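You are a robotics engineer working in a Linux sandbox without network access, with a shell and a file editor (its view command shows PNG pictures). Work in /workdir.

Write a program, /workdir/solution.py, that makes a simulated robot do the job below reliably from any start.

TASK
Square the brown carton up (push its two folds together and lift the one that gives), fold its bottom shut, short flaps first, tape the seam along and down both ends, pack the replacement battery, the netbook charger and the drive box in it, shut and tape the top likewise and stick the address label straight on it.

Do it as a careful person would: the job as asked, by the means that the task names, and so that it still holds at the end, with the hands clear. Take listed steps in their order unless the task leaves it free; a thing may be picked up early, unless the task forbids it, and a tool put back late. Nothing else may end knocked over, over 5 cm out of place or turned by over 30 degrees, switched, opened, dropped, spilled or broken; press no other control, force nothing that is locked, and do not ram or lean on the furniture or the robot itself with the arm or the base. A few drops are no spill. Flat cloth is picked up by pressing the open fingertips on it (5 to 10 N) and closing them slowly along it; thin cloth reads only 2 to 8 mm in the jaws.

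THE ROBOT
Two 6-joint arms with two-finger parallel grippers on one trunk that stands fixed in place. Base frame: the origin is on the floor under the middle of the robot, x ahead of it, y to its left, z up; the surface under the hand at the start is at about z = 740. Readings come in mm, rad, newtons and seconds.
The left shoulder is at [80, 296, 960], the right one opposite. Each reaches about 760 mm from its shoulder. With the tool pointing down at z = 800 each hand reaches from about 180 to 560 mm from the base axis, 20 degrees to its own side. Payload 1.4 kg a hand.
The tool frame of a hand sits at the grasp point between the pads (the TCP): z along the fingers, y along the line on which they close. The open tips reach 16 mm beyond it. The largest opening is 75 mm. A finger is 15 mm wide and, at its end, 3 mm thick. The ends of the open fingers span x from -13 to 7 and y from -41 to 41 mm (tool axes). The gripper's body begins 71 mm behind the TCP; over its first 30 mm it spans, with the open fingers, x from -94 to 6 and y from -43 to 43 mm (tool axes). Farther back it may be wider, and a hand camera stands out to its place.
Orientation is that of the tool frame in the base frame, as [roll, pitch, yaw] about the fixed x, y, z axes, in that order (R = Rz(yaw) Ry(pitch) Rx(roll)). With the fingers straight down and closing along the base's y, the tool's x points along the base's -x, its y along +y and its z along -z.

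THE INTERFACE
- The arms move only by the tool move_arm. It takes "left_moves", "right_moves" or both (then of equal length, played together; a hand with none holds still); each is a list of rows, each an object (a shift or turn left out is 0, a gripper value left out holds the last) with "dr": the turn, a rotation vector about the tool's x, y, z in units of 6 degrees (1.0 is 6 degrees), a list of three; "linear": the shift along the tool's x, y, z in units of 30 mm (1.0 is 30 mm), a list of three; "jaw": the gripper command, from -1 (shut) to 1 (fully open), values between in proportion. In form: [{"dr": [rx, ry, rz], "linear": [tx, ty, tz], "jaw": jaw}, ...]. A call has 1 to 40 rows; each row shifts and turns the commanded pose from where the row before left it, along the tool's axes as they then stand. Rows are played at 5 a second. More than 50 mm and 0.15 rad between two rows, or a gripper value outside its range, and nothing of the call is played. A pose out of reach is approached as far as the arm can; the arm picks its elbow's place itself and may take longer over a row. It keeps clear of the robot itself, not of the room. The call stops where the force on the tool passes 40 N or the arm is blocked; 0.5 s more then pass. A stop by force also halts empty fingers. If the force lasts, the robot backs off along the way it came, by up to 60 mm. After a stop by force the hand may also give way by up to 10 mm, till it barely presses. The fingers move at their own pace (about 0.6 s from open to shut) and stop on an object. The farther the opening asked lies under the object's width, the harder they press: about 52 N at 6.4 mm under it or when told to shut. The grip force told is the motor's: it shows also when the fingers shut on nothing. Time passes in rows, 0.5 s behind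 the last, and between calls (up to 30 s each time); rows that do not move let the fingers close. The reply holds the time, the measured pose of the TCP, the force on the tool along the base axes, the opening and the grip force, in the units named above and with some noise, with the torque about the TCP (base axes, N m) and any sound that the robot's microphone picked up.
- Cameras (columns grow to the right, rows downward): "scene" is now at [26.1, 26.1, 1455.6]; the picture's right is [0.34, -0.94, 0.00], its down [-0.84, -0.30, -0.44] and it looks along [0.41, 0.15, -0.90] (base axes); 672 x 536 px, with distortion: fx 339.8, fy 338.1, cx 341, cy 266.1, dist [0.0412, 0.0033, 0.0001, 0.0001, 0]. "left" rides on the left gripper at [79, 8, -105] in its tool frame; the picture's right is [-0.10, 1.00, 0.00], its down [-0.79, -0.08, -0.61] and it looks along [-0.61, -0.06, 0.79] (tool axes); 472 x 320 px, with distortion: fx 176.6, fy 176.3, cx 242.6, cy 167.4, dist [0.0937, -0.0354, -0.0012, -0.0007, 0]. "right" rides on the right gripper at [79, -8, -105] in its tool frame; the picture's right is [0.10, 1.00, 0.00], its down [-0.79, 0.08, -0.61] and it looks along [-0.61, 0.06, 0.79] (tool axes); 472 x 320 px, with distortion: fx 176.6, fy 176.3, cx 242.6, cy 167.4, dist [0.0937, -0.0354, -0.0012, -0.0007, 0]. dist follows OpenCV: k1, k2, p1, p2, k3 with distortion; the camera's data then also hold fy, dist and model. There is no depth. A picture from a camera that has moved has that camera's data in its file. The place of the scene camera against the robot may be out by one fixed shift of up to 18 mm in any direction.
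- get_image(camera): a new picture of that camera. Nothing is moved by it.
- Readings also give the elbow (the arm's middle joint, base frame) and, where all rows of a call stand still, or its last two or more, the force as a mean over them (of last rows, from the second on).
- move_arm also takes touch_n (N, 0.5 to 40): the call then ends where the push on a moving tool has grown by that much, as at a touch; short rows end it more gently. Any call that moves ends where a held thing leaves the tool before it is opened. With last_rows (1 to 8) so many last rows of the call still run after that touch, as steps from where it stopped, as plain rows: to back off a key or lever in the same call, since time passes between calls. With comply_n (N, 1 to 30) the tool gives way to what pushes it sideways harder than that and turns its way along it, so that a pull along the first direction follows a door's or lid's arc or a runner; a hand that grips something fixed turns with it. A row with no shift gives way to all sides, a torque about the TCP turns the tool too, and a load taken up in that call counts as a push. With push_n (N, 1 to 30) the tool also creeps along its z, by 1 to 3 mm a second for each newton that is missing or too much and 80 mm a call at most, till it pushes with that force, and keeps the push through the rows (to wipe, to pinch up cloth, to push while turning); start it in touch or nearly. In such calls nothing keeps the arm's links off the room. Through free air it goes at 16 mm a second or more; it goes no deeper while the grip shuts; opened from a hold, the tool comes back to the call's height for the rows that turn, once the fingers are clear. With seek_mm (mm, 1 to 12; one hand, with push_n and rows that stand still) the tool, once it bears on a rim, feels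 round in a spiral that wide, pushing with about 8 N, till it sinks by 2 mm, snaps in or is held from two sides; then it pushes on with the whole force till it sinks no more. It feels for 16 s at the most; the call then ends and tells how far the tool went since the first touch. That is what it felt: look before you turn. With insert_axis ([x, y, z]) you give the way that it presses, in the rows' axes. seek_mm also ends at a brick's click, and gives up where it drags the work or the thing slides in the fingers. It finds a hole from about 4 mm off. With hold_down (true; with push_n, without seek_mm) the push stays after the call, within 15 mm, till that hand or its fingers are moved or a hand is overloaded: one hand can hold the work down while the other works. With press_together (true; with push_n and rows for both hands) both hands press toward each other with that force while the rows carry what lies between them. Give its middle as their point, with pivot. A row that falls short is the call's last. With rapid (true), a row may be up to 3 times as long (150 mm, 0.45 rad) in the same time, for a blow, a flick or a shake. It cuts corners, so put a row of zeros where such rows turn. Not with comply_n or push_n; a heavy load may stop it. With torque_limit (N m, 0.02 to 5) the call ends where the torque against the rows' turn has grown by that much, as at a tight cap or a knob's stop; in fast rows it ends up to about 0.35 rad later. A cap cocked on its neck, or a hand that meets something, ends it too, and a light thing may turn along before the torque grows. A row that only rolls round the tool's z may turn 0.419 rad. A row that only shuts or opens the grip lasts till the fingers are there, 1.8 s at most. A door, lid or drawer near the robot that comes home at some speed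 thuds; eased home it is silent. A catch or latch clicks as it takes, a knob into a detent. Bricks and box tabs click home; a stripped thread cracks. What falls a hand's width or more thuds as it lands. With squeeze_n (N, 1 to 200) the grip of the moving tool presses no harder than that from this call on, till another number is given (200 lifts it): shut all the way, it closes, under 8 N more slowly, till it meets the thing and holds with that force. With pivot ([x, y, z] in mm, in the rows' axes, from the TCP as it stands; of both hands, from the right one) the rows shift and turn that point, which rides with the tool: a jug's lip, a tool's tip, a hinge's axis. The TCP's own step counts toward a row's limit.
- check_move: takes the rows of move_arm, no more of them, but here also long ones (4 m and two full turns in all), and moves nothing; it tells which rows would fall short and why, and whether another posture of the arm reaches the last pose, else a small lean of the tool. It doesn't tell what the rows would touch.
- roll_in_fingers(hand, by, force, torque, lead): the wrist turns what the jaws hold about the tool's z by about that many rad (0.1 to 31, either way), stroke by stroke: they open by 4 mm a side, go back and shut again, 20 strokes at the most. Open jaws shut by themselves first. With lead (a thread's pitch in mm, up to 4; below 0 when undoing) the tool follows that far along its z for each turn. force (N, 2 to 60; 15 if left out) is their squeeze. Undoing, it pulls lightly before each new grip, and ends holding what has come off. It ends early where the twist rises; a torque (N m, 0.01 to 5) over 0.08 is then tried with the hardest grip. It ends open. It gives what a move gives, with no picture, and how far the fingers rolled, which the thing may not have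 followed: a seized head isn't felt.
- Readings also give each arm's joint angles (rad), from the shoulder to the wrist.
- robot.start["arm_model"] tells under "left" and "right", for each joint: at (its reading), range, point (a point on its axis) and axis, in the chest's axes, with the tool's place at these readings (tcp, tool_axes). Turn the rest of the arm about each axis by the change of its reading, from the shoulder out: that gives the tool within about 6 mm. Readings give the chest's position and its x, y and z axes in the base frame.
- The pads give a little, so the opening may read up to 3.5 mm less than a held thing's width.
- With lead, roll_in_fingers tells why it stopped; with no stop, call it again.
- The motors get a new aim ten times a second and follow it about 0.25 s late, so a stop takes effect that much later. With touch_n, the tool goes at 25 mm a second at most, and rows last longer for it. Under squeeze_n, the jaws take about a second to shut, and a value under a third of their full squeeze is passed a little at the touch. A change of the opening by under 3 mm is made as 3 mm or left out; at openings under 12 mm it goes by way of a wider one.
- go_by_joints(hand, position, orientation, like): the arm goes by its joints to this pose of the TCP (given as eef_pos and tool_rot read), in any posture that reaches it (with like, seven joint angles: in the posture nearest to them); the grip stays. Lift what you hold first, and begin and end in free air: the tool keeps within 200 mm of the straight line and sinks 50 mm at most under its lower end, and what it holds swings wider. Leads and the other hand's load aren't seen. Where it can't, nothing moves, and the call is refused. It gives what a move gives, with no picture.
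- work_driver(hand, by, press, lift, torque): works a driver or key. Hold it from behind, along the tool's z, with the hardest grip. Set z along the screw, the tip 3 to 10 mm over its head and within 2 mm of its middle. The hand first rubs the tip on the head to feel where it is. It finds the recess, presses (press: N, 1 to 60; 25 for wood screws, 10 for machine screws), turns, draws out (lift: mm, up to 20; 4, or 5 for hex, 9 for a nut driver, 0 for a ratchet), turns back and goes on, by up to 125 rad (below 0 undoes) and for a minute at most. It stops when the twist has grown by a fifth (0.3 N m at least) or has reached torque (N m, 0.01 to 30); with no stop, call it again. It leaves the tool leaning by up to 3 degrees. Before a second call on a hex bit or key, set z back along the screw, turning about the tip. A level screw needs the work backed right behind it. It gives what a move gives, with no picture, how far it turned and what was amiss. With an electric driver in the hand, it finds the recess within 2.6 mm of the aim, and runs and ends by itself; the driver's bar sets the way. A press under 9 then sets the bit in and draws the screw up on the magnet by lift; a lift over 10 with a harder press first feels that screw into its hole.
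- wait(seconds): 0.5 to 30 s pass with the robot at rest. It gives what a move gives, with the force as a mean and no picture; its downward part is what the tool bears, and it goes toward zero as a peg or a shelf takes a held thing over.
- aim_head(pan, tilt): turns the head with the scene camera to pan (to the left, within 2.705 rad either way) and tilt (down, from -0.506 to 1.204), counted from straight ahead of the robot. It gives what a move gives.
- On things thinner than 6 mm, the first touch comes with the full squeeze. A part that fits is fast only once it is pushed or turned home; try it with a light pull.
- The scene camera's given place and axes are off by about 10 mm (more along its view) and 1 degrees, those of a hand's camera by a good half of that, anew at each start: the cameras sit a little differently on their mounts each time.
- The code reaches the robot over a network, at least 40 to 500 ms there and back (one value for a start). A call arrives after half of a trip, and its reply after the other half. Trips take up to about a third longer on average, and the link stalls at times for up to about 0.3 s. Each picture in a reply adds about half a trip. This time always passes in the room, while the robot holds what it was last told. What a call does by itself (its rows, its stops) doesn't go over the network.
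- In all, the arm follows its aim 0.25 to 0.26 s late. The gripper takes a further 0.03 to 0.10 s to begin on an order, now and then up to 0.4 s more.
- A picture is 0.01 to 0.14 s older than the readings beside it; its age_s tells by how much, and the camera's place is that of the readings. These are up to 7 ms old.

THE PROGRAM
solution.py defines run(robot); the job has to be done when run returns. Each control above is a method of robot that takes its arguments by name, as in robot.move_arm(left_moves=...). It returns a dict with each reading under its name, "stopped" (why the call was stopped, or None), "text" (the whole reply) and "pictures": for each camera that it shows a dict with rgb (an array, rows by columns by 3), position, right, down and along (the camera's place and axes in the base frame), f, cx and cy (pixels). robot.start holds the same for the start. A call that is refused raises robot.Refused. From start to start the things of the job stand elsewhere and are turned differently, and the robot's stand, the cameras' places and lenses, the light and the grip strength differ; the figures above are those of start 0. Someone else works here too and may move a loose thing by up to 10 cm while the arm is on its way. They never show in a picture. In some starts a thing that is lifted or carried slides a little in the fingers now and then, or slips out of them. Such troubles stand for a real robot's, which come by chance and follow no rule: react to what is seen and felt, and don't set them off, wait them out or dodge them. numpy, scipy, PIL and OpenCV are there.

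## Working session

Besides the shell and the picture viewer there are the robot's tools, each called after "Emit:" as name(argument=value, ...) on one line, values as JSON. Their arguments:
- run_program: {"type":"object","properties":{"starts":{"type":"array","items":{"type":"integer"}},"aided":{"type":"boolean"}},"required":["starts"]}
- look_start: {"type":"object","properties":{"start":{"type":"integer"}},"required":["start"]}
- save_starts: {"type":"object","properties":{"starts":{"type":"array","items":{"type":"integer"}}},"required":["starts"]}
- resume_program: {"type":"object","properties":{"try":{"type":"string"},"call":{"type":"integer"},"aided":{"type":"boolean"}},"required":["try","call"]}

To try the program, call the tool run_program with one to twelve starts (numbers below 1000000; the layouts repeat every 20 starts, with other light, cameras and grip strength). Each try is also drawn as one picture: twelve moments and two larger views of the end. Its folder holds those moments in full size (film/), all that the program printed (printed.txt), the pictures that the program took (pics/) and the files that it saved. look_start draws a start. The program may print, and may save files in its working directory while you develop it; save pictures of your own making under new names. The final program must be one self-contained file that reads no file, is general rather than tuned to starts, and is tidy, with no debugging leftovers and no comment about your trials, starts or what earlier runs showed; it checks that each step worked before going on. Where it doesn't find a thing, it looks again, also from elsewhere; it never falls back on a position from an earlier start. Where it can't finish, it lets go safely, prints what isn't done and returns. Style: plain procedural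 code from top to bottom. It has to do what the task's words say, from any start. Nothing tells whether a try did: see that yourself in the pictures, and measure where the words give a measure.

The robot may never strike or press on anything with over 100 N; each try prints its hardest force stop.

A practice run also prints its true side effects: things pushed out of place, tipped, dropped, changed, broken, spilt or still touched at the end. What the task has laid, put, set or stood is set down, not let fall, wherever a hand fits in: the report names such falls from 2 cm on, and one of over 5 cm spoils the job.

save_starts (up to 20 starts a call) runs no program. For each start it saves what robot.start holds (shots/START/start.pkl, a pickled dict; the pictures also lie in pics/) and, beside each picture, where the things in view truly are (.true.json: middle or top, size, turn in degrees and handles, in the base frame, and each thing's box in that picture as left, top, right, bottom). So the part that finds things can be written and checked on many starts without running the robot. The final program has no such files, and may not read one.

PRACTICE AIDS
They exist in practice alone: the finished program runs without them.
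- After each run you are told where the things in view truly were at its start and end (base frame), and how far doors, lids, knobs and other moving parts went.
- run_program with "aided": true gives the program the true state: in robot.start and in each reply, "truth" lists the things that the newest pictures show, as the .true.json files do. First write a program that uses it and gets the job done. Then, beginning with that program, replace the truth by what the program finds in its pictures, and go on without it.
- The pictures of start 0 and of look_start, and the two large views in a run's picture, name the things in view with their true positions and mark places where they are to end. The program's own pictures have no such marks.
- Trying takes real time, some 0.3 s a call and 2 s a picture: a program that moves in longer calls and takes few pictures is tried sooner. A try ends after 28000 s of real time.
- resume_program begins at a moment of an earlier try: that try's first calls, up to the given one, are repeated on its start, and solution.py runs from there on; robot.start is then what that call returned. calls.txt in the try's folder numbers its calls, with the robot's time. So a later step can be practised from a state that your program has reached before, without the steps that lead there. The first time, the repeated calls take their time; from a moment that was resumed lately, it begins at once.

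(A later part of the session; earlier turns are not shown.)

```bash
cd /workdir; cat src/handle.py; cat src/debug.py; cat src/things.py
```

```text
# ---------------------------------------------------------------- finding, sliding and carrying things

def refit(view, thing, widest):
    """Fit a thing to a view, looking for it farther and farther off. Tells the share of its edges that fit."""
    expected, found = thing.state.copy(), []
    spread = vec(12, 12, 8, 0.01, 4, 4, 8, 8, 3)[:len(expected)]
    for reach, turns in ((0, ()), (35, np.arange(-20, 21, 4)), (125, np.arange(-48, 49, 6)), (300, np.arange(-90, 90, 7.5))):
        if reach <= widest and (not found or max(fit for fit, _ in found) < 0.64):
            thing.state = expected.copy()
            if reach:
                search(view, thing, expected[0] + vec(-reach, reach), expected[1] + vec(-reach, reach), expected[2] + turns)
            fit = adjust([view], [thing], [(thing.state, thing.state.copy(), spread)], (8, 5, 3))[0]
            found.append((fit - min(apart(thing.state, expected), 120) / 1500, thing.state))
    fit, thing.state = max(found, key=lambda one: one[0])
    print('   fit',thing.name,view.camera,*['%.2f'%f for f,_ in found],thing.state)
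    if fit < 0.42:
        thing.state = expected
    return fit


def locate(name, camera="scene"):
    """Find a thing anew, also where it has been moved. Tells how far it lay from where it was thought to be."""
    thing = things[name]
    expected = thing.state.copy()
    if camera == "scene" or refit(look(camera), thing, 125) < 0.42:
        park(*[arm for arm in bot.arms.values() if not len(arm.holds)])
        if refit(look("scene"), thing, 300) < 0.42:
            raise Trouble("the %s is not to be seen" % name)
        if camera != "scene":
            return np.inf
    return apart(thing.state, expected)


def still_there(name):
    """Whether a thing is where it was, as far as it shows past the arms. If not, it is found anew."""
    thing = things[name]
    expected = thing.state.copy()
    refit(look("scene"), thing, 125)
    if apart(thing.state, expected) < 12:
        thing.state = expected
        return True
    locate(name)
    return False


def apart(a, b):
    """The distance between two states, with a degree counted as 1.5 mm."""
    return size((a[..., :3] - b[..., :3]) * vec(1, 1, 1.5))


def tip_pose(point, R, at=TIP):
    return point - apply(R, at), R


def backed(pose, by):
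    """A pose drawn back along the fingers."""
    return pose[0] - pose[1][..., 2] * by, pose[1]


def raised(pose, by):
    return pose[0] + Z * by, pose[1]


def reach(arm, pose):
    travel(arm, pose)
    settle(arm)


def press(arm, path, push):
    """Follow a path in touch with something."""
    return follow((arm, path, push), learn=False)


def let_off(arm, by):
    """Stop pushing and leave from where the hand has got to."""
    here = pose_of(arm)
    press(arm, [here] * 2 + line(here, (here[0] + by, here[1]), 12), np.zeros(3))


def tools(tilts, turns=30, rolls=30):
    """Tool orientations at these angles from straight down, leaning to all sides and rolled all ways."""
    return np.array([turn(Z, az) @ turn(-Y, tilt) @ turn(Z, roll) @ tool_axes(-Z, X) for tilt in tilts
                     for az in (range(0, 360, turns) if tilt else (0,)) for roll in range(0, 360, rolls)])


def tilt_of(R):
    return np.degrees(np.arccos(np.clip(-R[..., 2, 2], -1, 1)))


def slide(name, goal, spots, jaw, force=5):
    """Slide a flat thing to a goal state by pressing the fingertips on one of some spots of its top."""
    thing = things[name]
    R = tools((0, 15, 30, 42))
    R = R[np.abs(R[:, 2, 1]) * jaw < 1]
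    options = [tip_pose(spot + Z * 7.5 * np.abs(R[:, 2, :1]), R) for spot in spots]
    p, R = (np.concatenate(one) for one in zip(*options))
    for _ in range(3):
        ends = np.array([thing.state, goal])[:, None]
        ease = {side: np.minimum(ease_of(arm, placed(ends, (p, R)), (name, "table"), NOBODY, jaw).min(0), 20) - tilt_of(R) / 8
                for side, arm in bot.arms.items()}
        arm = bot.arms[max(SIDES, key=lambda side: ease[side].max())]
        k = ease[arm.side].argmax()
        if ease[arm.side][k] < -4:
            raise Trouble("the %s is out of reach" % name)
        park(other(arm))
        arm.jaw = jaw
        reach(arm, raised(placed(thing.state, (p[k], R[k])), 50))
        if locate(name, arm.side) > 25:
            continue
        start, end = placed(thing.state, (p[k], R[k])), placed(goal, (p[k], R[k]))
        go(arm, *raised(start, 8), step=10)
        press(arm, line(arm.goal, start, 4) + [start] * 2, -Z * force)
        press(arm, line(start, end, 7), (unit(end[0] - start[0] + 1e-6) / 2 - Z) * force)
        for _ in range(2):
            p_off, R_off = end[0] - pose_of(arm)[0], end[1] @ pose_of(arm)[1].T
            press(arm, line(arm.goal, (arm.goal[0] + p_off * vec(1, 1, 0), turn(Z, np.degrees(rotvec(R_off)[2])) @ arm.goal[1]), 4), arm.push)
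        press(arm, [pose_of(arm)] * 2, -Z * force * 0.8)
        let_off(arm, Z * 50)
        thing.state = goal.copy()
        locate(name, arm.side)
        if apart(thing.state, goal) < 14:
            break


def item_grips(name, shifts=(0,), leans=(0,)):
    """Poses of a hand that holds an item across its width, in the item's frame."""
    flip, tilt, shift, lean = grid_of((1, -1), range(-45, 46, 15), shifts, leans).T
    R = turn(X, lean) @ turn(Y, tilt) @ tool_axes(-Z, X * flip[:, None])
    height = 4 + 7.5 * np.abs(R[:, 2, 0]) + max(0, 2 * MODELS[name][0][2][2] - 22)
    return tip_pose(np.c_[shift, 0 * shift, height] + R[:, :, 2] * vec(8, 0, 0), R)


def open_for(name):
    return min(75, 2 * MODELS[name][0][2][1] + 20)


def held_balls(model, grip, spacing=28):
    balls = balls_of(model, spacing)
    return np.c_[(balls[:, :3] - grip[0]) @ grip[1], np.full(len(balls), 2.0)]


def grip_seen(arm, name, grip, cameras):
    """The hand's pose in the frame of what it holds, as some cameras show it: the thing may have slid between the pads."""
    views, (p, R) = [look(camera) for camera in cameras], pose_of(arm)

    def slid(by):
        return shifted(grip, np.r_[grip[1] @ by[:3], grip[1] @ np.radians(by[3:])])

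    def model(by):
        at, axes = slid(by)[0], R @ slid(by)[1].T
        return [(p + axes @ (middle - at) - Z * TABLE, axes @ own, *rest) for middle, own, *rest in MODELS[name]]

    thing = SimpleNamespace(model=model, state=np.zeros(9))
    free = [(thing.state, 0, vec(1e-3, 1e-3, 1e-3, 6, 0.7, 5, 0.7, 4, 0.7))] + [(view.nudge, 0, 2 * NUDGE_SPREAD) for view in views]
    fits = adjust(views, [thing], free, (9, 6, 4, 3))
    print('   in hand',name,cameras,np.round(fits,2),thing.state[3:]); DBG.held=thing
    return slid(thing.state[3:]) if max(fits) > 0.4 else grip


def take(arm, name, grip, jaw, width, squeeze, load):
    """Grip a thing. Tells whether it is in the hand; it is not if it had been moved or the jaws missed it."""
    thing = things[name]
    arm.jaw = jaw
    reach(arm, backed(placed(thing.state, grip), 55))
    if locate(name, arm.side) > 20:
        return False
    pose = placed(thing.state, grip)
    go(arm, *backed(pose, 30), step=10)
    stopped = go(arm, *pose, step=7)
    settle(arm)
    set_jaw(arm, 0, squeeze_n=squeeze)
    print('take',name,arm.side,arm.width)
    if stopped or abs(arm.width - width) > 5:
        set_jaw(arm, jaw)
        go(arm, *backed(pose, 55), step=10, learn=False)
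        return False
    arm.holds, arm.load = held_balls(MODELS[name], grip), (load[0], (load[1] - grip[0]) @ grip[1])
    del things[name]
    return True


def set_down(arm, pose, jaw):
    """Lower what the hand holds from a little above a pose till it rests, and open the jaws."""
    settle(arm)
    go(arm, *raised(pose, 2), step=6, learn=False)
    arm.load = None
    press(arm, [raised(pose, 1), pose, pose], np.zeros(3))
    set_jaw(arm, jaw)
    arm.holds = ()


WEIGHTS = {"battery": 3.0, "charger": 1.8, "drive box": 1.3}


def take_item(arm, name, grip):
    half = MODELS[name][0][2]
    return take(arm, name, grip, open_for(name), 2 * half[1] - 1, 14 if name == "drive box" else 25, (WEIGHTS[name], Z * half[2]))


def grip_ease(arm, name, states, grips):
    """The ease of each grip on an item in each state."""
    poses = placed(states[:, None], grips)
    return np.minimum(*[ease_of(arm, pose, ("table",), NOBODY, open_for(name), (name,)) for pose in (poses, backed(poses, 55))])


def fetch_nearer(name):
    """Slide an item that no grip reaches toward the nearer shoulder."""
    state = things[name].state
    shoulder = vec(60, 300 * np.sign(state[1]))
    states = state + grid_of(range(-90, 1, 15), range(-60, 61, 15), (0,))
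    clear = gaps(placed_balls(states, balls_of(MODELS[name])), skip=(name, "table")).min(1)
    goal = states[np.argmax(np.minimum(clear, 20) * 4 - size(states[:, :2] - shoulder) - apart(states, state) / 2)]
    slide(name, goal, [Z * 2 * MODELS[name][0][2][2]], 0)


def move_item(name, zones):
    """Put an item down outside the first of some zones, and outside the others too if there is room."""
    grips, balls = item_grips(name), balls_of(MODELS[name], 50)
    for _ in range(5):
        now = things[name].state
        states = grid_of(range(int(bot.table[0]) + 20, 560, 25), range(-400, int(bot.table[1]) - 30, 25), now[2] + np.arange(-90, 91, 22.5))
        spread = placed_balls(states, balls)
        states = states[(gaps(spread, skip=(name, "table")).min(1) > 22) & (on_table(spread).min(1) > -12)]
        inside = np.array([item_gap(name, states, zone) < 22 for zone in zones])
        cost = apart(states, now) / 60 + 200 * inside[0] + 7 * inside[1:].any(0) + 3 * inside[1:].sum(0)
        order = np.argsort(cost)[:900]
        options = []
        for arm in bot.arms.values():
            here = np.minimum(grip_ease(arm, name, now[None], grips)[0], 12)
            if here.max() > 2:
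                usable = np.flatnonzero(here > 2)
                some = grips[0][usable], grips[1][usable]
                ease = np.minimum(grip_ease(arm, name, states[order], some), here[usable])
                score = ease - 100 * (ease < 2) - cost[order, None] - tilt_of(some[1]) / 12
                i, k = np.unravel_index(score.argmax(), score.shape)
                options.append((score[i, k], arm, (some[0][k], some[1][k]), states[order[i]]))
        if not options:
            fetch_nearer(name)
            continue
        score, arm, grip, goal = max(options, key=lambda option: option[0])
        print('move',name,round(score),arm.side,now.round(),goal.round(),tilt_of(grip[1]).round())
        if score < -90:
            raise Trouble("no room for the " + name)
        park(other(arm))
        if take_item(arm, name, grip):
            go(arm, *raised(arm.goal, 45), step=10)
            travel(arm, raised(placed(goal, grip), 40))
            set_down(arm, placed(goal, grip), open_for(name))
            new_thing(name, *goal)
            go(arm, *backed(placed(goal, grip), 55), step=10)
            locate(name, arm.side)
            return
    raise Trouble("the %s could not be moved" % name)


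def item_gap(name, states, zone):
    """How far an item lies from the low balls of a zone, for each of its states."""
    low = zone[zone[:, 2] - zone[:, 3] < TABLE + 45]
    cells = np.unique((low[:, :2] / 14).round(), axis=0) * 14
    origin, axes = frame_of(states)
    x, y = np.moveaxis(np.abs((cells - origin[:, None, :2]) @ axes[:, :2, :2]) - MODELS[name][0][2][:2], -1, 0)
    return corner_gap(x, y).min(1)


def clear(*zones):
    """Move the items out of the first zone; the other zones will be needed later."""
    for name in ITEMS:
        if name in things and item_gap(name, things[name].state[None], zones[0])[0] < 10:
            move_item(name, zones)

import pickle,os,copy,time
np.set_printoptions(precision=1,suppress=True,linewidth=170)
DBG=SimpleNamespace(T={},n=0,aid=False)
NAMES={'battery':'replacement battery','charger':'netbook charger','drive box':'drive box','feeder':'label feeder','gun':'red tape gun','leaflet':'carton leaflet','carton':'brown carton'}
_call=call
def call(name,**args):
    r=_call(name,**args); DBG.n+=1
    for t in r.get('truth') or []: DBG.T[t['name']]=t
    for k in r:
        if k not in bot.robot.start and 'allow a turn' not in k and 'mean' not in k and k not in('taken','stops so far') and 'stopped in' not in k: print(f'  [{DBG.n}] {k}: {str(r[k])[:160]}')
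    if r.get('stopped'): print(f'  [{DBG.n}] STOP',r['stopped'][:200])
    return r
def world(): return dict(arms={h:dict(vars(a)) for h,a in bot.arms.items()},T=DBG.T,n=DBG.n,bot={k:v for k,v in vars(bot).items() if k not in('robot','reply','arms')},
    things={n:{**vars(t),'model':t.model.__name__ if callable(t.model) else None} for n,t in things.items()})
def set_world(d):
    for h,a in bot.arms.items(): vars(a).update(d['arms'][h])
    vars(bot).update(d['bot']); DBG.T=d['T']; DBG.n=d['n']; things.clear()
    for n,t in d['things'].items(): things[n]=SimpleNamespace(**{**t,'model':globals()[t['model']] if t['model'] else MODELS.get(n)})
def keep(r,cam,tag):
    p=r['pictures'][cam]; cv2.imwrite(tag+'.png',p['rgb'][:,:,::-1]); pickle.dump(dict(p=p,truth=r.get('truth'),**world()),open(tag+'.pkl','wb'))
def snap(cam,tag): keep(call('get_image',camera=cam),cam,tag)
_view_from=view_from
def view_from(reply,camera):
    if bot.robot and 'stopped' in reply: keep(reply,camera,'v%03d_%s'%(DBG.n,camera))
    return _view_from(reply,camera)
def checkpoint(name,**extra):
    pickle.dump(dict(extra=extra,**world()),open(f'ck_{name}.pkl','wb')); print(f'== checkpoint {name} call {DBG.n}')
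def restore(robot,path):
    L,R=connect(robot); d=pickle.load(open('/workdir/runs/'+path+'.pkl','rb')); set_world(d); take_readings(robot.start)
    return L,R,d['extra']
def angles(): return ' '.join('%s:%d'%(''.join(w[0] for w in n.split()[2:]),t['now']) for n,t in sorted(DBG.T.items()) if 'now' in t and abs(t['now'])>2.5 and not n.endswith(('back wall','right wall')))
def cpose():
    T=DBG.T; f=np.array(T['brown carton']['centre']); b=T['brown carton back wall']; n=-unit(b['axis']); v=f-np.array(b['centre']); v=unit(v-n*(v@n))
    return (f+np.array(b['centre']))/2, np.column_stack([np.cross(v,n),v,n])
def cshow(tag='',fresh=False):
    if fresh: call('get_image',camera='scene')
    if 'brown carton' not in DBG.T: return print(f'#{DBG.n} {tag}')
    c,C=cpose(); t=DBG.T['brown carton']; print(f'#{DBG.n} {tag} c',c.round(),'front',t['centre'][:2],t['yaw'],'n',(C[:,2]*100).round(),angles())
def tshow(name,tag=''):
    t=DBG.T.get(NAMES[name],{}); print(f'#{DBG.n} {tag} {name} true',t.get('centre'),t.get('yaw'),t.get('tilt'),'mine',things[name].state if name in things else None)
def brief(arm,tag=''):
    p,R=pose_of(arm)
    print(f'   {tag} {arm.side[0]} p',p,'err',p-arm.goal[0],np.degrees(rotvec(R@arm.goal[1].T)),'felt',felt(arm),'w',arm.width)
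def errs():
    print('  ',*['%s%s'%(n[:3],vec(*(t.state[:2]-DBG.T[NAMES[n]]['centre'][:2]),(t.state[2]-DBG.T[NAMES[n]]['yaw']+90)%180-90).round()) for n,t in things.items() if NAMES.get(n) in DBG.T])
def flapshow(arm):
    call('get_image',camera=arm.side); p,R=pose_of(arm); T=DBG.T
    k='brown carton back bottom flap' if things['carton'].state[3]>120 else min(('brown carton back top flap','brown carton front top flap'),key=lambda n:size(T[n]['centre']-p))
    print('   jaw',arm.jaw,arm.width,'flap in tool',((T[k]['centre']-p)@R).round(),'err',(p-arm.goal[0]).round(),angles())
def heldshow():
    m=DBG.held.model(DBG.held.state[3:]); A=m[0][1]; o=m[0][0]+Z*TABLE-A@vec(35.4,9,29.4); t=DBG.T.get('red tape gun',{}); print('      centre',o+A@vec(0,0,29),'true',t.get('centre'),'z',A[:,2]*100,'roller',o+A@ROLLER,{k:v for k,v in t.items() if k not in('name','box','centre','size')})

# ---------------------------------------------------------------- the things of the job
# A thing has a state (x, y, turn in degrees, then any angles of its own) and a model: a list of parts, or a
# function of those angles that gives one. A part is a box with rounded upright edges and a kind of look.

TABLE = 740.0
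DARK, WHITE, CARD, RED, BLUE, PAPER, ROLL, UNSEEN = range(8)
HALF = vec(113, 73, 45.5)       # half the squared carton: along the seam, across it, along its walls
FLAP = 70.0
ITEMS = ("battery", "charger", "drive box")
things = {}


def part(middle, half, kind, bevel=0.5, axes=np.eye(3)):
    return np.array(middle, float), axes, np.array(half, float), kind, bevel


MODELS = {
    "battery": [part((0, 0, 9), (93.5, 22.6, 8.4), DARK, 2)],
    "charger": [part((0, 0, 14), (45.5, 19.5, 12.6), DARK, 4)],
    "drive box": [part((0, 0, 11), (50, 28, 11), BLUE)],
    "feeder": [part((0, 0, 37), (60, 59, 36.2), DARK, 3), part((0, -25.2, 75), (38.4, 57.5, 0.2), WHITE)],
    "gun": [part((35.4, 9, 29.4), (53.4, 53.4, 24.4), ROLL, 53.4), part((35.2, 9.1, 54.4), (37.3, 37.3, 0.5), RED, 37.3),
            part((-89.2, -18, 29.9), (64.6, 10.1, 14.3), RED, 5), part((141, -50.3, 28), (11.7, 11.7, 27.5), DARK, 11.7),
            part((110, -33, 28), (28, 22, 27), UNSEEN, 15), part((-15, -5, 3), (30, 30, 3), UNSEEN, 10)],
    "leaflet": [part((0, -28, 133), (210, 149, 1), PAPER, 0.5, turn(X, 63))],
    "carton": [part((140.8, 0, 6.3), (109.8, 116.2, 5.8), CARD), part((-39.6, 0, 3.7), (70.7, 114.6, 3.5), CARD),
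               part((30, 79.5, 12), (2.9, 33, 0.1), DARK), part((30, -80, 12), (2.9, 33, 0.1), DARK)],
}


def flap_axes(inward, angle):
    """The way a flap points when it is folded in by an angle, and the way it moves on."""
    c, s = np.cos(np.radians(angle)), np.sin(np.radians(angle))
    return Z * c + inward * s, inward * c - Z * s


DIM = vec(4, 111.5, 71.5, 67, 108, 72, 71, 70, 113)


def hinges(rim):
    """Middle and inward direction of the hinges of the two short and the two long upper flaps."""
    return [(Z * (rim - DIM[0]) - way * DIM[1], way, 0) for way in (X, -X)] + [(Z * rim - way * DIM[2], way, 0) for way in (Y, -Y)]


def standing(state):
    """The opened carton on end: state is the height of its rim, the angles of its upper flaps and its skew."""
    rim, skew, parts = state[0], turn(Z, -state[5]), []
    for k, (hinge, inward, _) in enumerate(hinges(rim)):
        hinge, inward = (hinge, skew @ inward) if k < 2 else (skew @ hinge, inward)
        wall = 2 * (hinge[2] - rim + HALF[2])
        panels = [(hinge, *flap_axes(inward, state[1 + k]), DIM[5 + k // 2], DIM[3 + k // 2]), (hinge, -Z, inward, wall, DIM[7 + k // 2]),
                  (hinge - Z * wall, -Z, inward, DIM[5 + k // 2], DIM[3 + k // 2])]
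        parts += [part(start + along * length / 2, (length / 2, half, 1.5), CARD, axes=axes_of(along, np.cross(face, along), face))
                  for start, along, face, length, half in panels[:2 + int(rim > 120)]]
    return parts


def lying(state):
    """The same carton on its side, with the flaps of its state toward -y and the middle of its lowest wall as its place."""
    shift, over = turn(Z, -state[5]) @ Y * 71.5 + Y * 1.5 - Z * (state[0] - HALF[2]), turn(X, 90)
    return [(over @ (middle + shift), over @ axes, *rest) for middle, axes, *rest in standing(state)]


def new_thing(name, *state, model=None):
    things[name] = SimpleNamespace(name=name, state=vec(*state), model=model or MODELS[name])
    return things[name]


def frame_of(state):
    """The place on the table and the axes that a state stands for."""
    return state[..., :3] * vec(1, 1, 0) + Z * TABLE, about(2, np.radians(state[..., 2]))


def placed(state, pose):
    """A pose that is given in the frame of a state, in the base frame."""
    origin, axes = frame_of(state)
    return origin + apply(axes, pose[0]), axes @ pose[1]


def placed_balls(state, balls):
    origin, axes = frame_of(state)
    return with_radii(origin[..., None, :] + balls[:, :3] @ back(axes), balls[:, 3])


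def with_radii(middles, radii):
    return np.concatenate([middles, np.broadcast_to(np.asarray(radii)[:, None], middles.shape[:-1] + (1,))], -1)


def parts_of(thing, state=None):
    state = thing.state if state is None else state
    origin, axes = frame_of(state)
    model = thing.model(state[3:]) if callable(thing.model) else thing.model
    return [(origin + axes @ middle, axes @ own, *rest) for middle, own, *rest in model]


def balls_of(parts, spacing=28):
    """Points all over the surface of some parts, as balls without a radius."""
    balls = []
    for middle, axes, half, _, bevel in parts:
        grid = np.stack(np.meshgrid(*[np.linspace(-1, 1, int(2 * h / spacing) + 2) for h in half]), -1).reshape(-1, 3)
        grid = grid[np.abs(grid).max(1) == 1] * half
        core = np.clip(grid[:, :2], bevel - half[:2], half[:2] - bevel)
        grid[:, :2] = core + (grid[:, :2] - core) * (bevel / np.maximum(size(grid[:, :2] - core), bevel))[:, None]
        balls.append(np.c_[middle + grid @ axes.T, np.zeros(len(grid))])
    return np.vstack(balls)
```

```bash
cd /workdir; ls runs | tail -5; D=runs/057_start33; ls $D $D/pics | head -60; tail -n 75 $D/printed.txt | cut -c1-220; sed -n '395,460p' $D/calls.txt | cut -c1-200
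```

```text
053_start33
054_start33
055_start33
056_start33
057_start33
runs/057_start33:
calls.txt
ck_f.pkl
ck_g.pkl
ck_h.pkl
ck_i.pkl
film
film.png
pics
printed.txt
solution.py
t1.pkl
t1.png
v261_scene.pkl
v261_scene.png
v277_scene.pkl
v277_scene.png
v285_scene.pkl
v285_scene.png
v349_scene.pkl
v349_scene.png
v357_right.pkl
v357_right.png
v368_right.pkl
v368_right.png
v378_right.pkl
v378_right.png
v382_right.pkl
v382_right.png
v393_scene.pkl
v393_scene.png
v401_right.pkl
v401_right.png
v403_left.pkl
v403_left.png
v405_scene.pkl
v405_scene.png
v407_right.pkl
v407_right.png
v409_left.pkl
v409_left.png
v411_scene.pkl
v411_scene.png
v468_right.pkl
v468_right.png
v476_right.pkl
v476_right.png
v479_scene.pkl
v479_scene.png

runs/057_start33/pics:
303_scene.json
303_scene.png
309_scene.json
309_scene.png
320_scene.json
320_scene.png
325_scene.json
325_scene.png
333_scene.json
   fit gun right 0.73 [ 437.4 -385.5   43. ]
take gun right 21.8
   fit carton scene 0.60 0.64 0.21 [427.9  22.3 172.8 161.   87.8  85.2  47.8  51.9   6.9]
#395 held c [417.  26. 857.] front [402.0, -48.0] -9.0 n [  -0.    1. -100.] bbf:90 fbf:89 lbf:90 lw:88 rbf:90
    l p [337.   25.  918.5] err [  1.3 -10.8   5.4] [-2.  -0.7 -1.9] felt [ -0.4   1.1 -16.9] w 29.6
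== checkpoint h call 399
   in hand gun ('right',) [0.9] [-4.2 -0.1  4.8 -0.2  2.8 -0.3]
      centre [ 577.2    0.  1075.4] true [577.0, -3.0, 1075.0] z [-12.  -99.2  -4.5] roller [564.5   8.4 926.5] {'yaw': -6.0, 'tilt': 90, 'foot_top_z': [910.0, 1239.0], 'handles': [[536.0, 2.0, 1161.0]]}
   in hand gun ('left',) [0.7] [-7.6  0.  -1.7  0.1  0.5 -0. ]
      centre [ 579.     3.3 1070.5] true [577.0, -3.0, 1075.0] z [-12.4 -99.2  -0.6] roller [566.    5.8 921.4] {'yaw': -6.0, 'tilt': 90, 'foot_top_z': [910.0, 1239.0], 'handles': [[536.0, 2.0, 1160.0]]}
   in hand gun ('scene',) [0.7] [0.6 0.1 1.7 0.  0.8 0.1]
      centre [ 576.8    3.4 1079.1] true [576.0, -3.0, 1075.0] z [-12.2 -99.3  -1.1] roller [564.2   6.5 929.9] {'yaw': -6.0, 'tilt': 90, 'foot_top_z': [910.0, 1239.0], 'handles': [[536.0, 2.0, 1160.0]]}
   in hand gun ('right', 'left', 'scene') [0.8 0.4 0.8] [-3.9  0.1  1.8 -0.3  0.9 -0.2]
      centre [ 577.2    1.8 1074.4] true [576.0, -3.0, 1075.0] z [-12.9 -99.1  -1.5] roller [563.9   5.8 925.4] {'yaw': -6.0, 'tilt': 90, 'foot_top_z': [910.0, 1239.0], 'handles': [[535.0, 2.0, 1160.0]]}
#415  c [414.  23. 856.] front [402.0, -48.0] -9.0 n [  -0.   -0. -100.] bbf:90 fbf:88 lbf:90 lw:88 rbf:90
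       (-126, -52, 78, 1, 0) at [-123.    0.  -62.] f [1. 1. 2.]
#417  c [414.  23. 857.] front [401.0, -48.0] -9.0 n [  -0.   -0. -100.] bbf:90 fbf:88 lbf:90 lw:88 rbf:90
       (-125, -52, 78, 6, 0) at [-129.   -0.  -61.] f [7. 1. 2.]
  [418] heard: rip
#419  c [411.  26. 856.] front [401.0, -45.0] -7.0 n [  -0.   -0. -100.] bbf:90 fbf:89 lbf:90 lw:88 rbf:90
       (-125, -32, 76, 6, 1) at [-126.    0.  -38.] f [6. 1. 2.]
  [420] heard: rip
#421  c [411.  26. 856.] front [401.0, -45.0] -7.0 n [  -0.   -0. -100.] bbf:90 fbf:89 lbf:90 lw:88 rbf:90
       (-125, -16, 74, 4, 1) at [-123.   -1.  -24.] f [4. 1. 3.]
#423  c [411.  26. 856.] front [401.0, -45.0] -7.0 n [  -0.   -0. -100.] bbf:90 fbf:89 lbf:90 lw:88 rbf:90
       (-125, -9, 73, 0, 1) at [-127.   -4.  -13.] f [0. 1. 2.]
#425  c [411.  26. 856.] front [401.0, -45.0] -7.0 n [  -0.   -0. -100.] bbf:90 fbf:89 lbf:90 lw:88 rbf:90
       (-124, 14, 72, 0, 1) at [-129.   -3.   10.] f [1. 1. 2.]
#427  c [411.  26. 856.] front [401.0, -45.0] -7.0 n [  -0.   -0. -100.] bbf:90 fbf:89 lbf:90 lw:88 rbf:90
       (-110, 15, 70, 1, 0) at [-110.   -2.    9.] f [1. 1. 1.]
  [428] heard: rip
#429  c [411.  26. 856.] front [401.0, -45.0] -7.0 n [  -0.   -0. -100.] bbf:90 fbf:89 lbf:90 lw:88 rbf:90
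       (-107, 12, 70, 1, -5) at [-118.    5.    4.] f [ 2.  0. -3.]
  [430] heard: snap
#431  c [406.  20. 856.] front [392.0, -50.0] -10.0 n [  -0.   -0. -100.] bbf:90 fbf:89 lbf:90 lw:88 rbf:90
       (-100, 12, 69, 1, -12) at [-117.   37.  -34.] f [ 5.  0. -4.]
#433  c [364.  23. 856.] front [345.0, -46.0] -15.0 n [  -0.   -0. -100.] bbf:90 fbf:89 lbf:90 lw:88 rbf:90
       (-55, 12, 65, 1, -12) at [-77.  56. -39.] f [ 6. -1. -3.]
    l p [470.1 109.6 837.6] err [-16.   26.3 -76.6] [15.5  4.5 -0.9] felt [-0.1 -1.3 -1. ] w 0.0
== checkpoint i call 442
#444  c [280.  48. 874.] front [265.0, -23.0] -15.0 n [ 14.  -1. -99.] bbf:90 fbf:89 lbf:89 lw:92 rbf:89
       (20, 12, 54, 1, -12) at [ -5.  68. -33.] f [ 7. -1. -7.]
#446  c [253.  70. 917.] front [252.0, -2.0] -5.0 n [ 53.   2. -85.] bbf:90 fbf:89 lbf:89 lw:92 rbf:89
       (92, 12, 44, 1, -11) at [33. 25. 58.] f [  1.  -5. -17.]
#448  c [246.  79. 928.] front [247.0, 7.0] 1.0 n [ 62.   2. -78.] bbf:90 fbf:89 lbf:89 lw:88 rbf:89
       (102, 12, 43, 1, -1) at [52.  7. 74.] f [ 3. -3. -6.]
#450  c [248.  82. 926.] front [248.0, 10.0] 3.0 n [ 61.   2. -79.] bbf:90 fbf:88 lbf:89 lw:87 rbf:89
       (126, 12, 42, 1, 0) at [69.  5. 93.] f [ 4. -3. -7.]
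#452  c [252.  82. 921.] front [252.0, 10.0] 3.0 n [ 56.   2. -83.] bbf:90 fbf:88 lbf:89 lw:87 rbf:89
       (127, -12, 42, 0, -1) at [63.  1. 82.] f [ 3. -3. -9.]
#454  c [256.  78. 914.] front [256.0, 6.0] 1.0 n [ 50.   2. -86.] bbf:90 fbf:88 lbf:89 lw:88 rbf:89
       (125, -18, 42, -5, -1) at [52. 12. 70.] f [ 2. -0. -7.]
#456  c [272.  82. 870.] front [271.0, 11.0] 2.0 n [ 12.   1. -99.] bbf:90 fbf:88 lbf:89 lw:87 rbf:89
       (125, -52, 44, -5, -1) at [39. 37. 13.] f [ 6.  0. -4.]
#458  c [272.  84. 861.] front [273.0, 13.0] 3.0 n [   4.    1. -100.] bbf:90 fbf:88 lbf:89 lw:87 rbf:89
       (125, -52, 58, -2, -1) at [35. 34. -4.] f [ 5. -3. -4.]
#460  c [276.  91. 856.] front [279.0, 19.0] 5.0 n [  -0.   -0. -100.] bbf:90 fbf:88 lbf:89 lw:87 rbf:89
       (135, -54, 72, 0, -1) at [ 31.  20. -15.] f [ 7. -4. -3.]
#462  c [272.  88. 868.] front [273.0, 16.0] 4.0 n [  10.   -0. -100.] bbf:89 fbf:88 lbf:89 lw:87 rbf:89
       (160, -40, 72, 0, 0) at [43. 27.  7.] f [ 8. -5. -4.]
   in hand gun ('right',) [0.7] [-0.5 -0.2  3.6  0.1  3.7 -0.3]
   fit gun right 0.59 0.59 0.59 [ 438.5 -385.6   46.4]
#476  gun true [435.0, -387.0, 769.0] 46.0 0 mine [ 438.5 -385.6   46.4]
   fit carton scene 0.23 0.26 0.32 0.34 [271.2 157.5 121.9 161.   88.6  85.2  83.8  91.4   0.7]
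Traceback (most recent call last):
  File "solution.py", line 1882, in run
    tape(); locate('carton'); cshow('taped',True); checkpoint('j'); views('taped')
            ~~~~~~^^^^^^^^^^
  File "solution.py", line 957, in locate
    raise Trouble("the %s is not to be seen" % name)
<run_path>.Trouble: the carton is not to be seen
395 896.1 s get_image
396 897.6 s move_arm
397 899.2 s move_arm
398 900.6 s move_arm
399 902.0 s move_arm
400 903.3 s wait
401 903.6 s get_image
402 905.1 s wait
403 905.4 s get_image
404 906.9 s wait
405 907.1 s get_image
406 908.7 s wait
407 909.1 s get_image
408 910.5 s wait
409 910.8 s get_image
410 912.3 s wait
411 912.5 s get_image
412 916.2 s move_arm
413 917.6 s move_arm
414 919.6 s move_arm
415 919.9 s get_image
416 921.7 s move_arm
417 922.0 s get_image
418 924.6 s move_arm
419 924.9 s get_image
420 927.2 s move_arm
421 927.6 s get_image
422 929.5 s move_arm
423 929.8 s get_image
424 932.4 s move_arm
425 932.6 s get_image
426 934.9 s move_arm
427 935.1 s get_image
428 936.9 s move_arm
429 937.1 s get_image
430 939.1 s move_arm
431 939.4 s get_image
432 943.1 s move_arm
433 943.4 s get_image
434 943.9 s get_image
435 946.7 s move_arm
436 955.6 s move_arm
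437 957.0 s move_arm
438 958.4 s move_arm
439 959.8 s move_arm
440 961.1 s move_arm
441 962.5 s move_arm
442 965.3 s move_arm
443 969.9 s move_arm
444 970.2 s get_image
445 974.8 s move_arm
446 975.1 s get_image
447 977.4 s move_arm
448 977.8 s get_image
449 980.3 s move_arm
450 980.7 s get_image
451 983.2 s move_arm
452 983.5 s get_image
453 985.5 s move_arm
454 985.9 s get_image
455 988.9 s move_arm
456 989.2 s get_image
457 992.0 s move_arm
458 992.2 s get_image
459 995.0 s move_arm
460 995.2 s get_image
```

```bash
cd /workdir; cat exp/f5.py; cat src/room.py; sed -n 1,222p src/vision.py
```

```text
def run(robot):
    L,R,_=restore(robot,'055_start33/ck_e'); DBG.aid=True
    assert fold_long_flaps(); locate('carton'); cshow('creased',True); checkpoint('f')
    bot.home=things['gun'].state.copy(); turn_gun(ready_place()); checkpoint('g')
    tape(); locate('carton'); cshow('taped',True); checkpoint('j'); views('taped')

# ---------------------------------------------------------------- keeping clear of things

HAND = np.array([(-12, 22, -86, 26), (-12, -22, -86, 26), (-72, 22, -86, 26), (-72, -22, -86, 26), (-44, 0, -125, 36),
                 (20, 0, -128, 10), (48, 0, -124, 10), (86, 0, -114, 21)], float)     # balls: tool x, y, z, radius
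FINGER = np.array([(0, 2, 10, 6), (-4, 3, -3, 8), (-10, 5, -20, 12), (-16, 8, -38, 16), (-10, 14, -58, 17),
                   (-40, 10, -60, 15)], float)
CHEST = part((0, 0, 700), (160, 425, 200), UNSEEN)
NECK = part((0, 0, 1200), (45, 45, 300), UNSEEN, 30)
PARKED = vec(-0.95, 0.0, 1.25, 1.2, np.pi / 2, 0)
NOBODY = np.array([[0, 0, -999, 1.0]])


def body(arm, q, jaw=None, holds=None):
    """Balls that cover the fingers (the first twelve), what they hold, the hand and the arm."""
    p, R, pts, axes = forward(arm.side, q + arm.cal[:6])
    finger = FINGER + vec(0, (arm.jaw if jaw is None else jaw) / 2, 0, 0)
    hand = np.vstack([finger, finger * vec(1, -1, 1, 1), np.reshape(arm.holds if holds is None else holds, (-1, 4)), HAND])
    shoulder, elbow, wrist, knuckle = (pts[..., i, :] for i in (1, 2, 3, 4))
    along = (245 * (wrist - elbow) + 60 * np.cross(axes[..., 2, :], wrist - elbow)) / (245 ** 2 + 60 ** 2)
    links = [knuckle, knuckle + axes[..., 4, :] * (50 if arm.side == "left" else -50), elbow]
    links += [wrist - along * d for d in range(0, 251, 50)] + [elbow + (shoulder - elbow) * u for u in (0.25, 0.5)]
    middles = np.concatenate([p[..., None, :] + hand[:, :3] @ back(R), np.stack(links, -2)], -2) + arm.cal[6:9]
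    return with_radii(middles, np.r_[hand[:, 3], 40, 36, 55, [42] * 6, 45, 45])


def corner_gap(a, b):
    return np.where((a > 0) & (b > 0), np.sqrt(a * a + b * b), np.maximum(a, b))


def box_gap(balls, box):
    """Each ball's distance from a part."""
    x, y, z = np.moveaxis(np.abs((balls[..., :3] - box[0]) @ box[1]) - box[2], -1, 0)
    return corner_gap(corner_gap(x + box[4], y + box[4]) - box[4], z) - balls[..., 3]


def ball_gap(a, b):
    """Each of the balls a's distance from the nearest of the balls b."""
    square = (a[..., :3] ** 2).sum(-1)[..., None] + (b[..., :3] ** 2).sum(-1)[..., None, :] - 2 * a[..., :3] @ back(b[..., :3])
    return (np.sqrt(np.maximum(square, 0)) - b[..., None, :, 3]).min(-1) - a[..., 3]


def thing_gap(balls, thing, state=None):
    return np.min([box_gap(balls, piece) for piece in parts_of(thing, state)], axis=0)


def imagined(arm, **changes):
    return SimpleNamespace(**{**vars(arm), **changes})


def other(arm):
    return bot.arms["right" if arm.side == "left" else "left"]


def gaps(balls, partner=NOBODY, skip=()):
    """Each ball's distance from the table, the things on it, the trunk and the other arm."""
    gap = np.minimum(np.minimum(box_gap(balls, CHEST), box_gap(balls, NECK)), ball_gap(balls, partner) - 25)
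    if "table" not in skip:
        gap = np.minimum(gap, balls[..., 2] - balls[..., 3] - TABLE)
    for thing in things.values():
        if thing.name not in skip:
            gap = np.minimum(gap, thing_gap(balls, thing))
    return gap


def ease_of(arm, pose, touching=(), partner=None, jaw=None, without=()):
    """How comfortable poses are: the least of their clearance in mm and their joints' room.

    The fingers and what they hold may be at the things named in touching; those named in without don't count."""
    q, margin = joints_for(arm, *pose)
    ease = np.array(np.degrees(margin) * 1.5 - 50 * (margin < 0))
    balls = body(arm, q[margin >= 0], jaw)
    partner = body(other(arm), other(arm).q) if partner is None else partner
    near = 12 + len(arm.holds)
    gap = np.minimum(gaps(balls[:, :near], partner, touching + without).min(-1), gaps(balls[:, near:], partner, without).min(-1))
    ease[margin >= 0] = np.minimum(ease[margin >= 0], gap)
    return ease[()]


def joint_steps(vias, step):
    """Joint angles along straight legs from via to via, about step rad apart."""
    legs = []
    for a, b in zip(vias, vias[1:]):
        length = np.abs((b - a) * vec(1.5, 1.5, 1.2, 1, 1, 0.7)).max()
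        legs.append(a + (b - a) * eased(int(np.ceil(length / step)) + 1)[:, None])
    return np.vstack(legs)


def route(arm, goal, want=30.0):
    """Joint angles along a way to the goal angles that keeps clear, or None."""
    start = joints_for(arm, *arm.goal)[0]
    partner = body(other(arm), other(arm).q)
    ends = [(q, gaps(body(arm, q), partner)) for q in (start, goal)]
    chance, up = np.random.default_rng(0), vec(0, -0.3, -0.1, 0.1, 0, 0)
    lowest = np.maximum(JOINT_LO + 0.1, vec(-9, -9, 0.45, -9, -9, -9))
    least, best = np.inf, None
    for trial in range(600):
        if trial == 0:
            vias = []
        elif trial < 8:
            vias = [(start + goal) / 2 + up * trial / 2] if trial % 2 else [start + up * trial / 3, goal + up * trial / 3]
        elif trial % 3 == 2 and len(best) > 2:
            vias = [q + chance.normal(0, 0.12, 6) for q in best[1:-1]]
        else:
            vias = [start + (goal - start) * u + up * chance.uniform(0, 2) + chance.normal(0, min(0.15 + trial / 400, 0.7), 6)
                    for u in ((0.5,), (0.15, 0.85))[trial % 2]]
        vias = [start] + [np.clip(q, lowest, JOINT_HI - 0.1) for q in vias] + [goal]
        qs = joint_steps(vias, 0.09)
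        allowed = np.minimum(*[gap - 3 + 25 * np.abs(qs - q).max(1)[:, None] for q, gap in ends])
        lack = (np.minimum(allowed, want) - gaps(body(arm, qs), partner)).max()
        if lack < least:
            least, best = lack, vias
        if least <= trial / 25 and least < want - 8:
            return joint_steps(best, 0.085)
    return None


def travel(arm, pose, **options):
    """Take a hand through free air to a pose."""
    goal, margin = joints_for(arm, *pose)
    qs = route(arm, goal) if margin > 0 else None
    if qs is None:
        raise Trouble("the %s arm finds no free way" % arm.side)
    path = list(zip(*true_pose(arm.side, qs + flex(arm, qs), arm.cal)))
    stopped = follow((arm, path, np.zeros(3)), **options)
    if stopped:
        raise Trouble("the %s arm was stopped on its way: %s" % (arm.side, stopped))


def park(*arms):
    for arm in arms:
        if np.abs(arm.q - PARKED).max() > 0.15:
            travel(arm, true_pose(arm.side, PARKED, arm.cal))

# ---------------------------------------------------------------- seeing

# How brightness, green / blue and red / green change from a part of each kind to what lies round it.
CONTRAST = np.array([(1.2, 0.6, 0.6), (-1.3, 0, 0), (0.8, 11, -18), (0.2, 0.6, -2), (0, 1.8, -0.5), (-2.5, 1.5, 0), (0, -1, -4.5)])


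def view_from(reply, camera):
    picture = reply["pictures"][camera]
    rgb = cv2.GaussianBlur(picture["rgb"].astype(np.float32), (0, 0), 0.7) + 8
    view = SimpleNamespace(
        camera=camera, f=vec(picture["f"], picture.get("fy", picture["f"])), c=vec(picture["cx"], picture["cy"]),
        dist=np.array(picture.get("dist", [0.0] * 5)), position=np.array(picture["position"], float),
        axes=Rot.from_matrix(axes_of(picture["right"], picture["down"], picture["along"])).as_matrix(),
        colours=np.dstack([rgb.mean(2), np.log(rgb[..., 1] / rgb[..., 2]), np.log(rgb[..., 0] / rgb[..., 1])]),
        arms={side: (arm.q + flex(arm, arm.q), arm.width) for side, arm in bot.arms.items()}, nudge=np.zeros(6))
    if camera in SIDES:
        p, R = forward(camera, bot.arms[camera].q)[:2]
        view.position, view.axes = (view.position - p) @ R, R.T @ view.axes
    return view


def look(camera):
    call("wait", seconds=0.5)
    return view_from(call("get_image", camera=camera), camera)


def shifted(pose, by):
    return pose[0] + by[:3], Rot.from_rotvec(by[3:]).as_matrix() @ pose[1]


def camera_pose(view):
    if view.camera == "scene":
        return shifted((view.position, view.axes), bot.scene_cal + view.nudge)
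    cal = bot.arms[view.camera].cal
    p, R = true_pose(view.camera, view.arms[view.camera][0], cal)
    position, axes = shifted((view.position, view.axes), cal[9:])
    return shifted((p + R @ position, R @ axes), view.nudge)


def project(view, pose, points):
    d = (points - pose[0]) @ pose[1]
    x, y = np.moveaxis(d[..., :2] / np.maximum(d[..., 2:], 1e-3), -1, 0)
    k1, k2, p1, p2, k3 = view.dist
    r2 = np.minimum(x * x + y * y, 3.0)
    g = 1 + r2 * (k1 + r2 * (k2 + r2 * k3))
    bent = np.stack([x * g + 2 * p1 * x * y + p2 * (r2 + 2 * x * x), y * g + p1 * (r2 + 2 * y * y) + 2 * p2 * x * y], -1)
    return np.where(x[..., None] ** 2 + y[..., None] ** 2 < 4, view.c + view.f * bent, -99)


def sample(image, pixels, blank=0):
    at = pixels.reshape(-1, 2).astype(np.float32)
    padded = np.resize(at, (len(at) // 1000 + 1, 1000, 2))
    values = cv2.remap(image, padded, None, cv2.INTER_LINEAR, borderValue=blank)
    return values.reshape((-1,) + image.shape[2:])[:len(at)].reshape(pixels.shape[:-1] + image.shape[2:])


def hit_distance(eye, rays, box):
    """How far along unit rays a box is met (infinite where it is not)."""
    start, way = (eye - box[0]) @ box[1], rays @ box[1] + 1e-9
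    a, b = (-box[2] - start) / way, (box[2] - start) / way
    enter, leave = np.minimum(a, b).max(-1), np.maximum(a, b).min(-1)
    return np.where((enter < leave) & (leave > 0), enter, np.inf)


def open_pixels(view):
    """1 where the robot itself is not in the picture, else 0."""
    rows, columns = view.colours.shape[:2]
    grid = np.dstack(np.meshgrid(np.arange(1.5, columns, 4), np.arange(1.5, rows, 4)))
    flat = cv2.undistortPoints(((grid - view.c) / view.f).reshape(-1, 1, 2), np.eye(3), view.dist)[:, 0]
    eye, axes = camera_pose(view)
    rays = unit(np.c_[flat, np.ones(len(flat))]) @ axes.T
    balls = np.vstack([body(bot.arms[side], q, width, holds=()) for side, (q, width) in view.arms.items()])
    to = balls[:, :3] - eye
    balls, to = balls[size(to) > balls[:, 3] + 25], to[size(to) > balls[:, 3] + 25]
    clear = (rays @ to.T < np.sqrt(size(to) ** 2 - (balls[:, 3] + 2) ** 2)).all(1) & np.isinf(hit_distance(eye, rays, CHEST))
    mask = cv2.resize(clear.reshape(grid.shape[:2]).astype(np.float32), (columns, rows))
    return cv2.erode(mask, np.ones((7, 7)), borderValue=0)


def silhouette(piece, eye, spacing):
    """Points round a part as it is seen from the eye, with the outward direction at each."""
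    middle, axes, half, _, bevel = piece
    a = np.radians(np.arange(5.625, 360, 11.25))
    ring = np.c_[np.cos(a), np.sin(a)] * bevel + np.sign(np.c_[np.cos(a), np.sin(a)]) * (half[:2] - bevel)
    corners = middle + np.vstack([np.c_[ring, np.full(len(a), z)] for z in (-half[2], half[2])]) @ axes.T
    d = (corners - eye) @ tool_axes(middle - eye, vec(0.6, 0.7, 0.3))
    hull = cv2.convexHull((1000 * d[:, :2] / np.maximum(d[:, 2:], 1)).astype(np.float32), returnPoints=False)[:, 0]
    start, edge = corners[hull], corners[np.roll(hull, -1)] - corners[hull]
    ends = np.cumsum(size(edge))
    at = np.arange(spacing / 2, ends[-1], spacing)
    i = np.searchsorted(ends, at)
    points = start[i] + edge[i] * (1 - (ends[i] - at) / size(edge[i]))[:, None]
    outward = unit(np.cross(edge[i], points - eye))
    return points, outward * np.sign(((points - middle) * outward).sum(1))[:, None]


def outline(parts, eye, spacing, others=(), inner=False):
    """Visible edge points of a thing's parts: the points, their outward directions and the number of their part.

    Edges of card that are seen against other card count only if inner is set; then it is also told which these are."""
    points, outward = zip(*[silhouette(piece, eye, spacing) for piece in parts])
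    number = np.repeat(np.arange(len(parts)), [len(p) for p in points])
    points, outward = np.vstack(points), np.vstack(outward)
    kinds, faces = (np.array([piece[i] for piece in parts])[number] for i in (3, 1))
    rays, far = unit(points + 4 * outward - eye), size(points - eye)
    keep, within = kinds != UNSEEN, np.zeros(len(points), bool)
    for k, piece in enumerate(list(parts) + list(others)):
        met = hit_distance(eye, rays, (piece[0], piece[1], piece[2] - piece[4] * vec(0.12, 0.12, 0)))
        met[number == k] = np.inf
        flush = (np.abs(faces[:, :, 2] @ piece[1][:, 2]) > 0.95) & (met < far + 25)
        alike = (kinds == piece[3]) & np.isfinite(met)
        keep &= np.where(alike, inner & (kinds == CARD) & ~flush & (met > far - 5), met > far - 1)
        within |= alike
    return (points[keep], outward[keep], number[keep], within[keep])[:3 + inner]


def contrast(view, pose, parts, points, outward, number, mask, wood=None):
    """How much the picture looks like an edge at each point, from -1 to 1, and how far the point is in view."""
    narrow = np.array([piece[2][:2].min() for piece in parts])[number, None]
    depth = np.minimum(narrow, 5 + narrow / 14)
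    inside, outside = project(view, pose, points - outward * depth), project(view, pose, points + outward * np.maximum(depth, 6))
    inner, outer = sample(view.colours, inside, 1), sample(view.colours, outside, 1)
    weights, seen = CONTRAST[[parts[k][3] for k in number]], sample(mask, inside)
    fits = [np.clip((differ(inner, around) * weights).sum(-1), -1, 1) for around in (outer, outer if wood is None else wood)]
    return (fits[0] + fits[1]) / 2 * seen, seen


def differ(inner, outer):
    change = outer - inner
    change[..., 0] = np.log(np.maximum(outer[..., 0], 1) / np.maximum(inner[..., 0], 1))
    return change


def wood_colour(view, pose, mask):
    pixels = project(view, pose, np.dstack(np.meshgrid(np.arange(250, 620, 10.0), np.arange(-500, 280, 10.0), TABLE)).reshape(-1, 3))
    pixels = pixels[sample(mask, pixels) > 0.99]
    return np.median(sample(view.colours, pixels), axis=0) if len(pixels) > 600 else None


def other_parts(thing):
    return [piece for t in things.values() if t is not thing for piece in parts_of(t)]


def search(view, thing, xs, ys, yaws):
    """Put the thing at that place within the ranges where the picture fits it best, and tell how well."""
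    pose, mask, best = camera_pose(view), open_pixels(view), (-1.0, thing.state)
    for piece in other_parts(thing):
        cv2.fillConvexPoly(mask, project(view, pose, silhouette(piece, pose[0], 5)[0]).round().astype(np.int32), 0)
    wood = wood_colour(view, pose, mask)
    tiles = [np.array_split(np.arange(*span, 5.0), np.ceil((span[1] - span[0]) / 170)) for span in (xs, ys)]
    for tile in [np.dstack(np.meshgrid(x, y, 0.0)).reshape(-1, 3) for x in tiles[0] for y in tiles[1]]:
        middle = tile.mean(0)
        for yaw in yaws:
            parts = parts_of(thing, np.r_[middle[:2], yaw, thing.state[3:]])
            points, outward, number = outline(parts, pose[0], max(p[2].max() for p in parts) / 5)
            fit, seen = contrast(view, pose, parts, points + (tile - middle)[:, None], outward, number, mask, wood)
            score = fit.sum(1) / np.maximum(seen.sum(1), 0.7 * len(points))
            if score.max() > best[0]:
                best = score.max(), np.r_[tile[score.argmax(), :2], yaw, thing.state[3:]]
    thing.state = best[1]
    return best[0]


def edge_marks(view, thing, mask, reach):
    """Where the picture shows the thing's edges, looking up to reach pixels from where they should be."""
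    pose, parts = camera_pose(view), parts_of(thing)
    spacing = 4.5 * size(parts[0][0] - pose[0]) / view.f[0]
    edges = outline(parts, pose[0], spacing, other_parts(thing), True)
    points, outward, number, within = (one[sample(mask, project(view, pose, edges[0])) > 0.99] for one in edges)
    pixels = project(view, pose, points)
    along = unit(project(view, pose, points + unit(np.cross(outward, points - pose[0]))) - pixels)
    normal = along[:, ::-1] * vec(1, -1)
    normal *= np.sign(((project(view, pose, points + outward) - pixels) * normal).sum(1))[:, None]
    offsets = np.arange(-reach - 1, reach + 2)
    profile = sum(sample(view.colours, (pixels + k * along)[:, None] + offsets[:, None] * normal[:, None], 1) for k in (-1.5, 0, 1.5)) / 3
    change = profile[:, 2:] - profile[:, :-2]
    change[..., 0] /= maximum_filter1d(profile[..., 0], 9, axis=1)[:, 1:-1] + 1
    strength = (change * CONTRAST[[parts[k][3] for k in number], None].reshape(-1, 1, 3)).sum(-1)
    card = np.array([parts[k][3] == CARD for k in number], bool)
    strength[card] = np.maximum(strength[card] * ~within[card, None], 1.3 * np.abs(change[card, :, 0]))
    peak = np.pad((strength[:, 1:-1] >= strength[:, :-2]) & (strength[:, 1:-1] >= strength[:, 2:]), ((0, 0), (1, 1)))
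    k = np.clip((peak * strength * np.exp(-(offsets[1:-1] / reach) ** 2)).argmax(1), 1, 2 * reach - 1)
    before, top, after = (strength[np.arange(len(k)), k + i] for i in (-1, 0, 1))
    shift = k - reach + np.clip((before - after) / np.minimum(2 * (before - 2 * top + after), -1e-6), -1, 1)
    weight = np.clip((top - 0.08) / 0.25, 0, 1) * peak[np.arange(len(k)), k]
    own = np.array([(point - parts[k][0]) @ parts[k][1] for point, k in zip(points, number)]).reshape(-1, 3)
    return SimpleNamespace(own=own, number=number, pixels=pixels + shift[:, None] * normal, normal=normal, weight=weight)


def edge_errors(view, pose, parts, marks):
    middles, axes = (np.array([p[i] for p in parts])[marks.number] for i in (0, 1))
    return ((project(view, pose, middles + apply(axes, marks.own)) - marks.pixels) * marks.normal).sum(1)


def adjust(views, shown, free, reaches=(6, 4, 3), more=list):
    """Change the free arrays till the edges of the shown things lie where the views have them.

    Each entry of free is (array, expected values, their spread); more gives further errors to make small.
    Tells the share of edges that fit in each view."""
    expected, spread = (np.concatenate([np.broadcast_to(f[i], f[0].shape) for f in free]) for i in (1, 2))

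    def errors(x):
        for (array, _, _), values in zip(free, np.split(expected + x * spread, np.cumsum([len(f[0]) for f in free]))):
            array[:] = values
        parts = [parts_of(thing) for thing in shown]
        return [np.concatenate([edge_errors(view, pose, p, m) for p, m in zip(parts, row)])
                for view, pose, row in zip(views, map(camera_pose, views), marks)] + [np.ravel(more())]

    x = (np.concatenate([f[0] for f in free]) - expected) / spread
    for reach in reaches:
        marks = [[edge_marks(view, thing, mask, reach) for thing in shown] for view, mask in zip(views, map(open_pixels, views))]
        weights = [np.concatenate([m.weight for m in row]) for row in marks] + [np.full(np.size(more()), 30.0)]
        e = np.concatenate(errors(x))
        slope = np.column_stack([(np.concatenate(errors(x + 1e-3 * step)) - e) / 1e-3 for step in np.eye(len(x))])
        change = np.zeros(len(x))
        for scale in np.geomspace(reach, max(0.5, reach / 6), 8):
            w = np.concatenate(weights) / (1 + ((e + slope @ change) / scale) ** 2)
            change = -np.linalg.solve(slope.T @ (slope * w[:, None]) + np.eye(len(x)), slope.T @ (e * w) + x)
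        x = x + change
        left = errors(x)
    return [((np.abs(e) < 1) & (w > 0.2)).sum() / max(len(e), 20) for e, w in zip(left[:-1], weights)]
```

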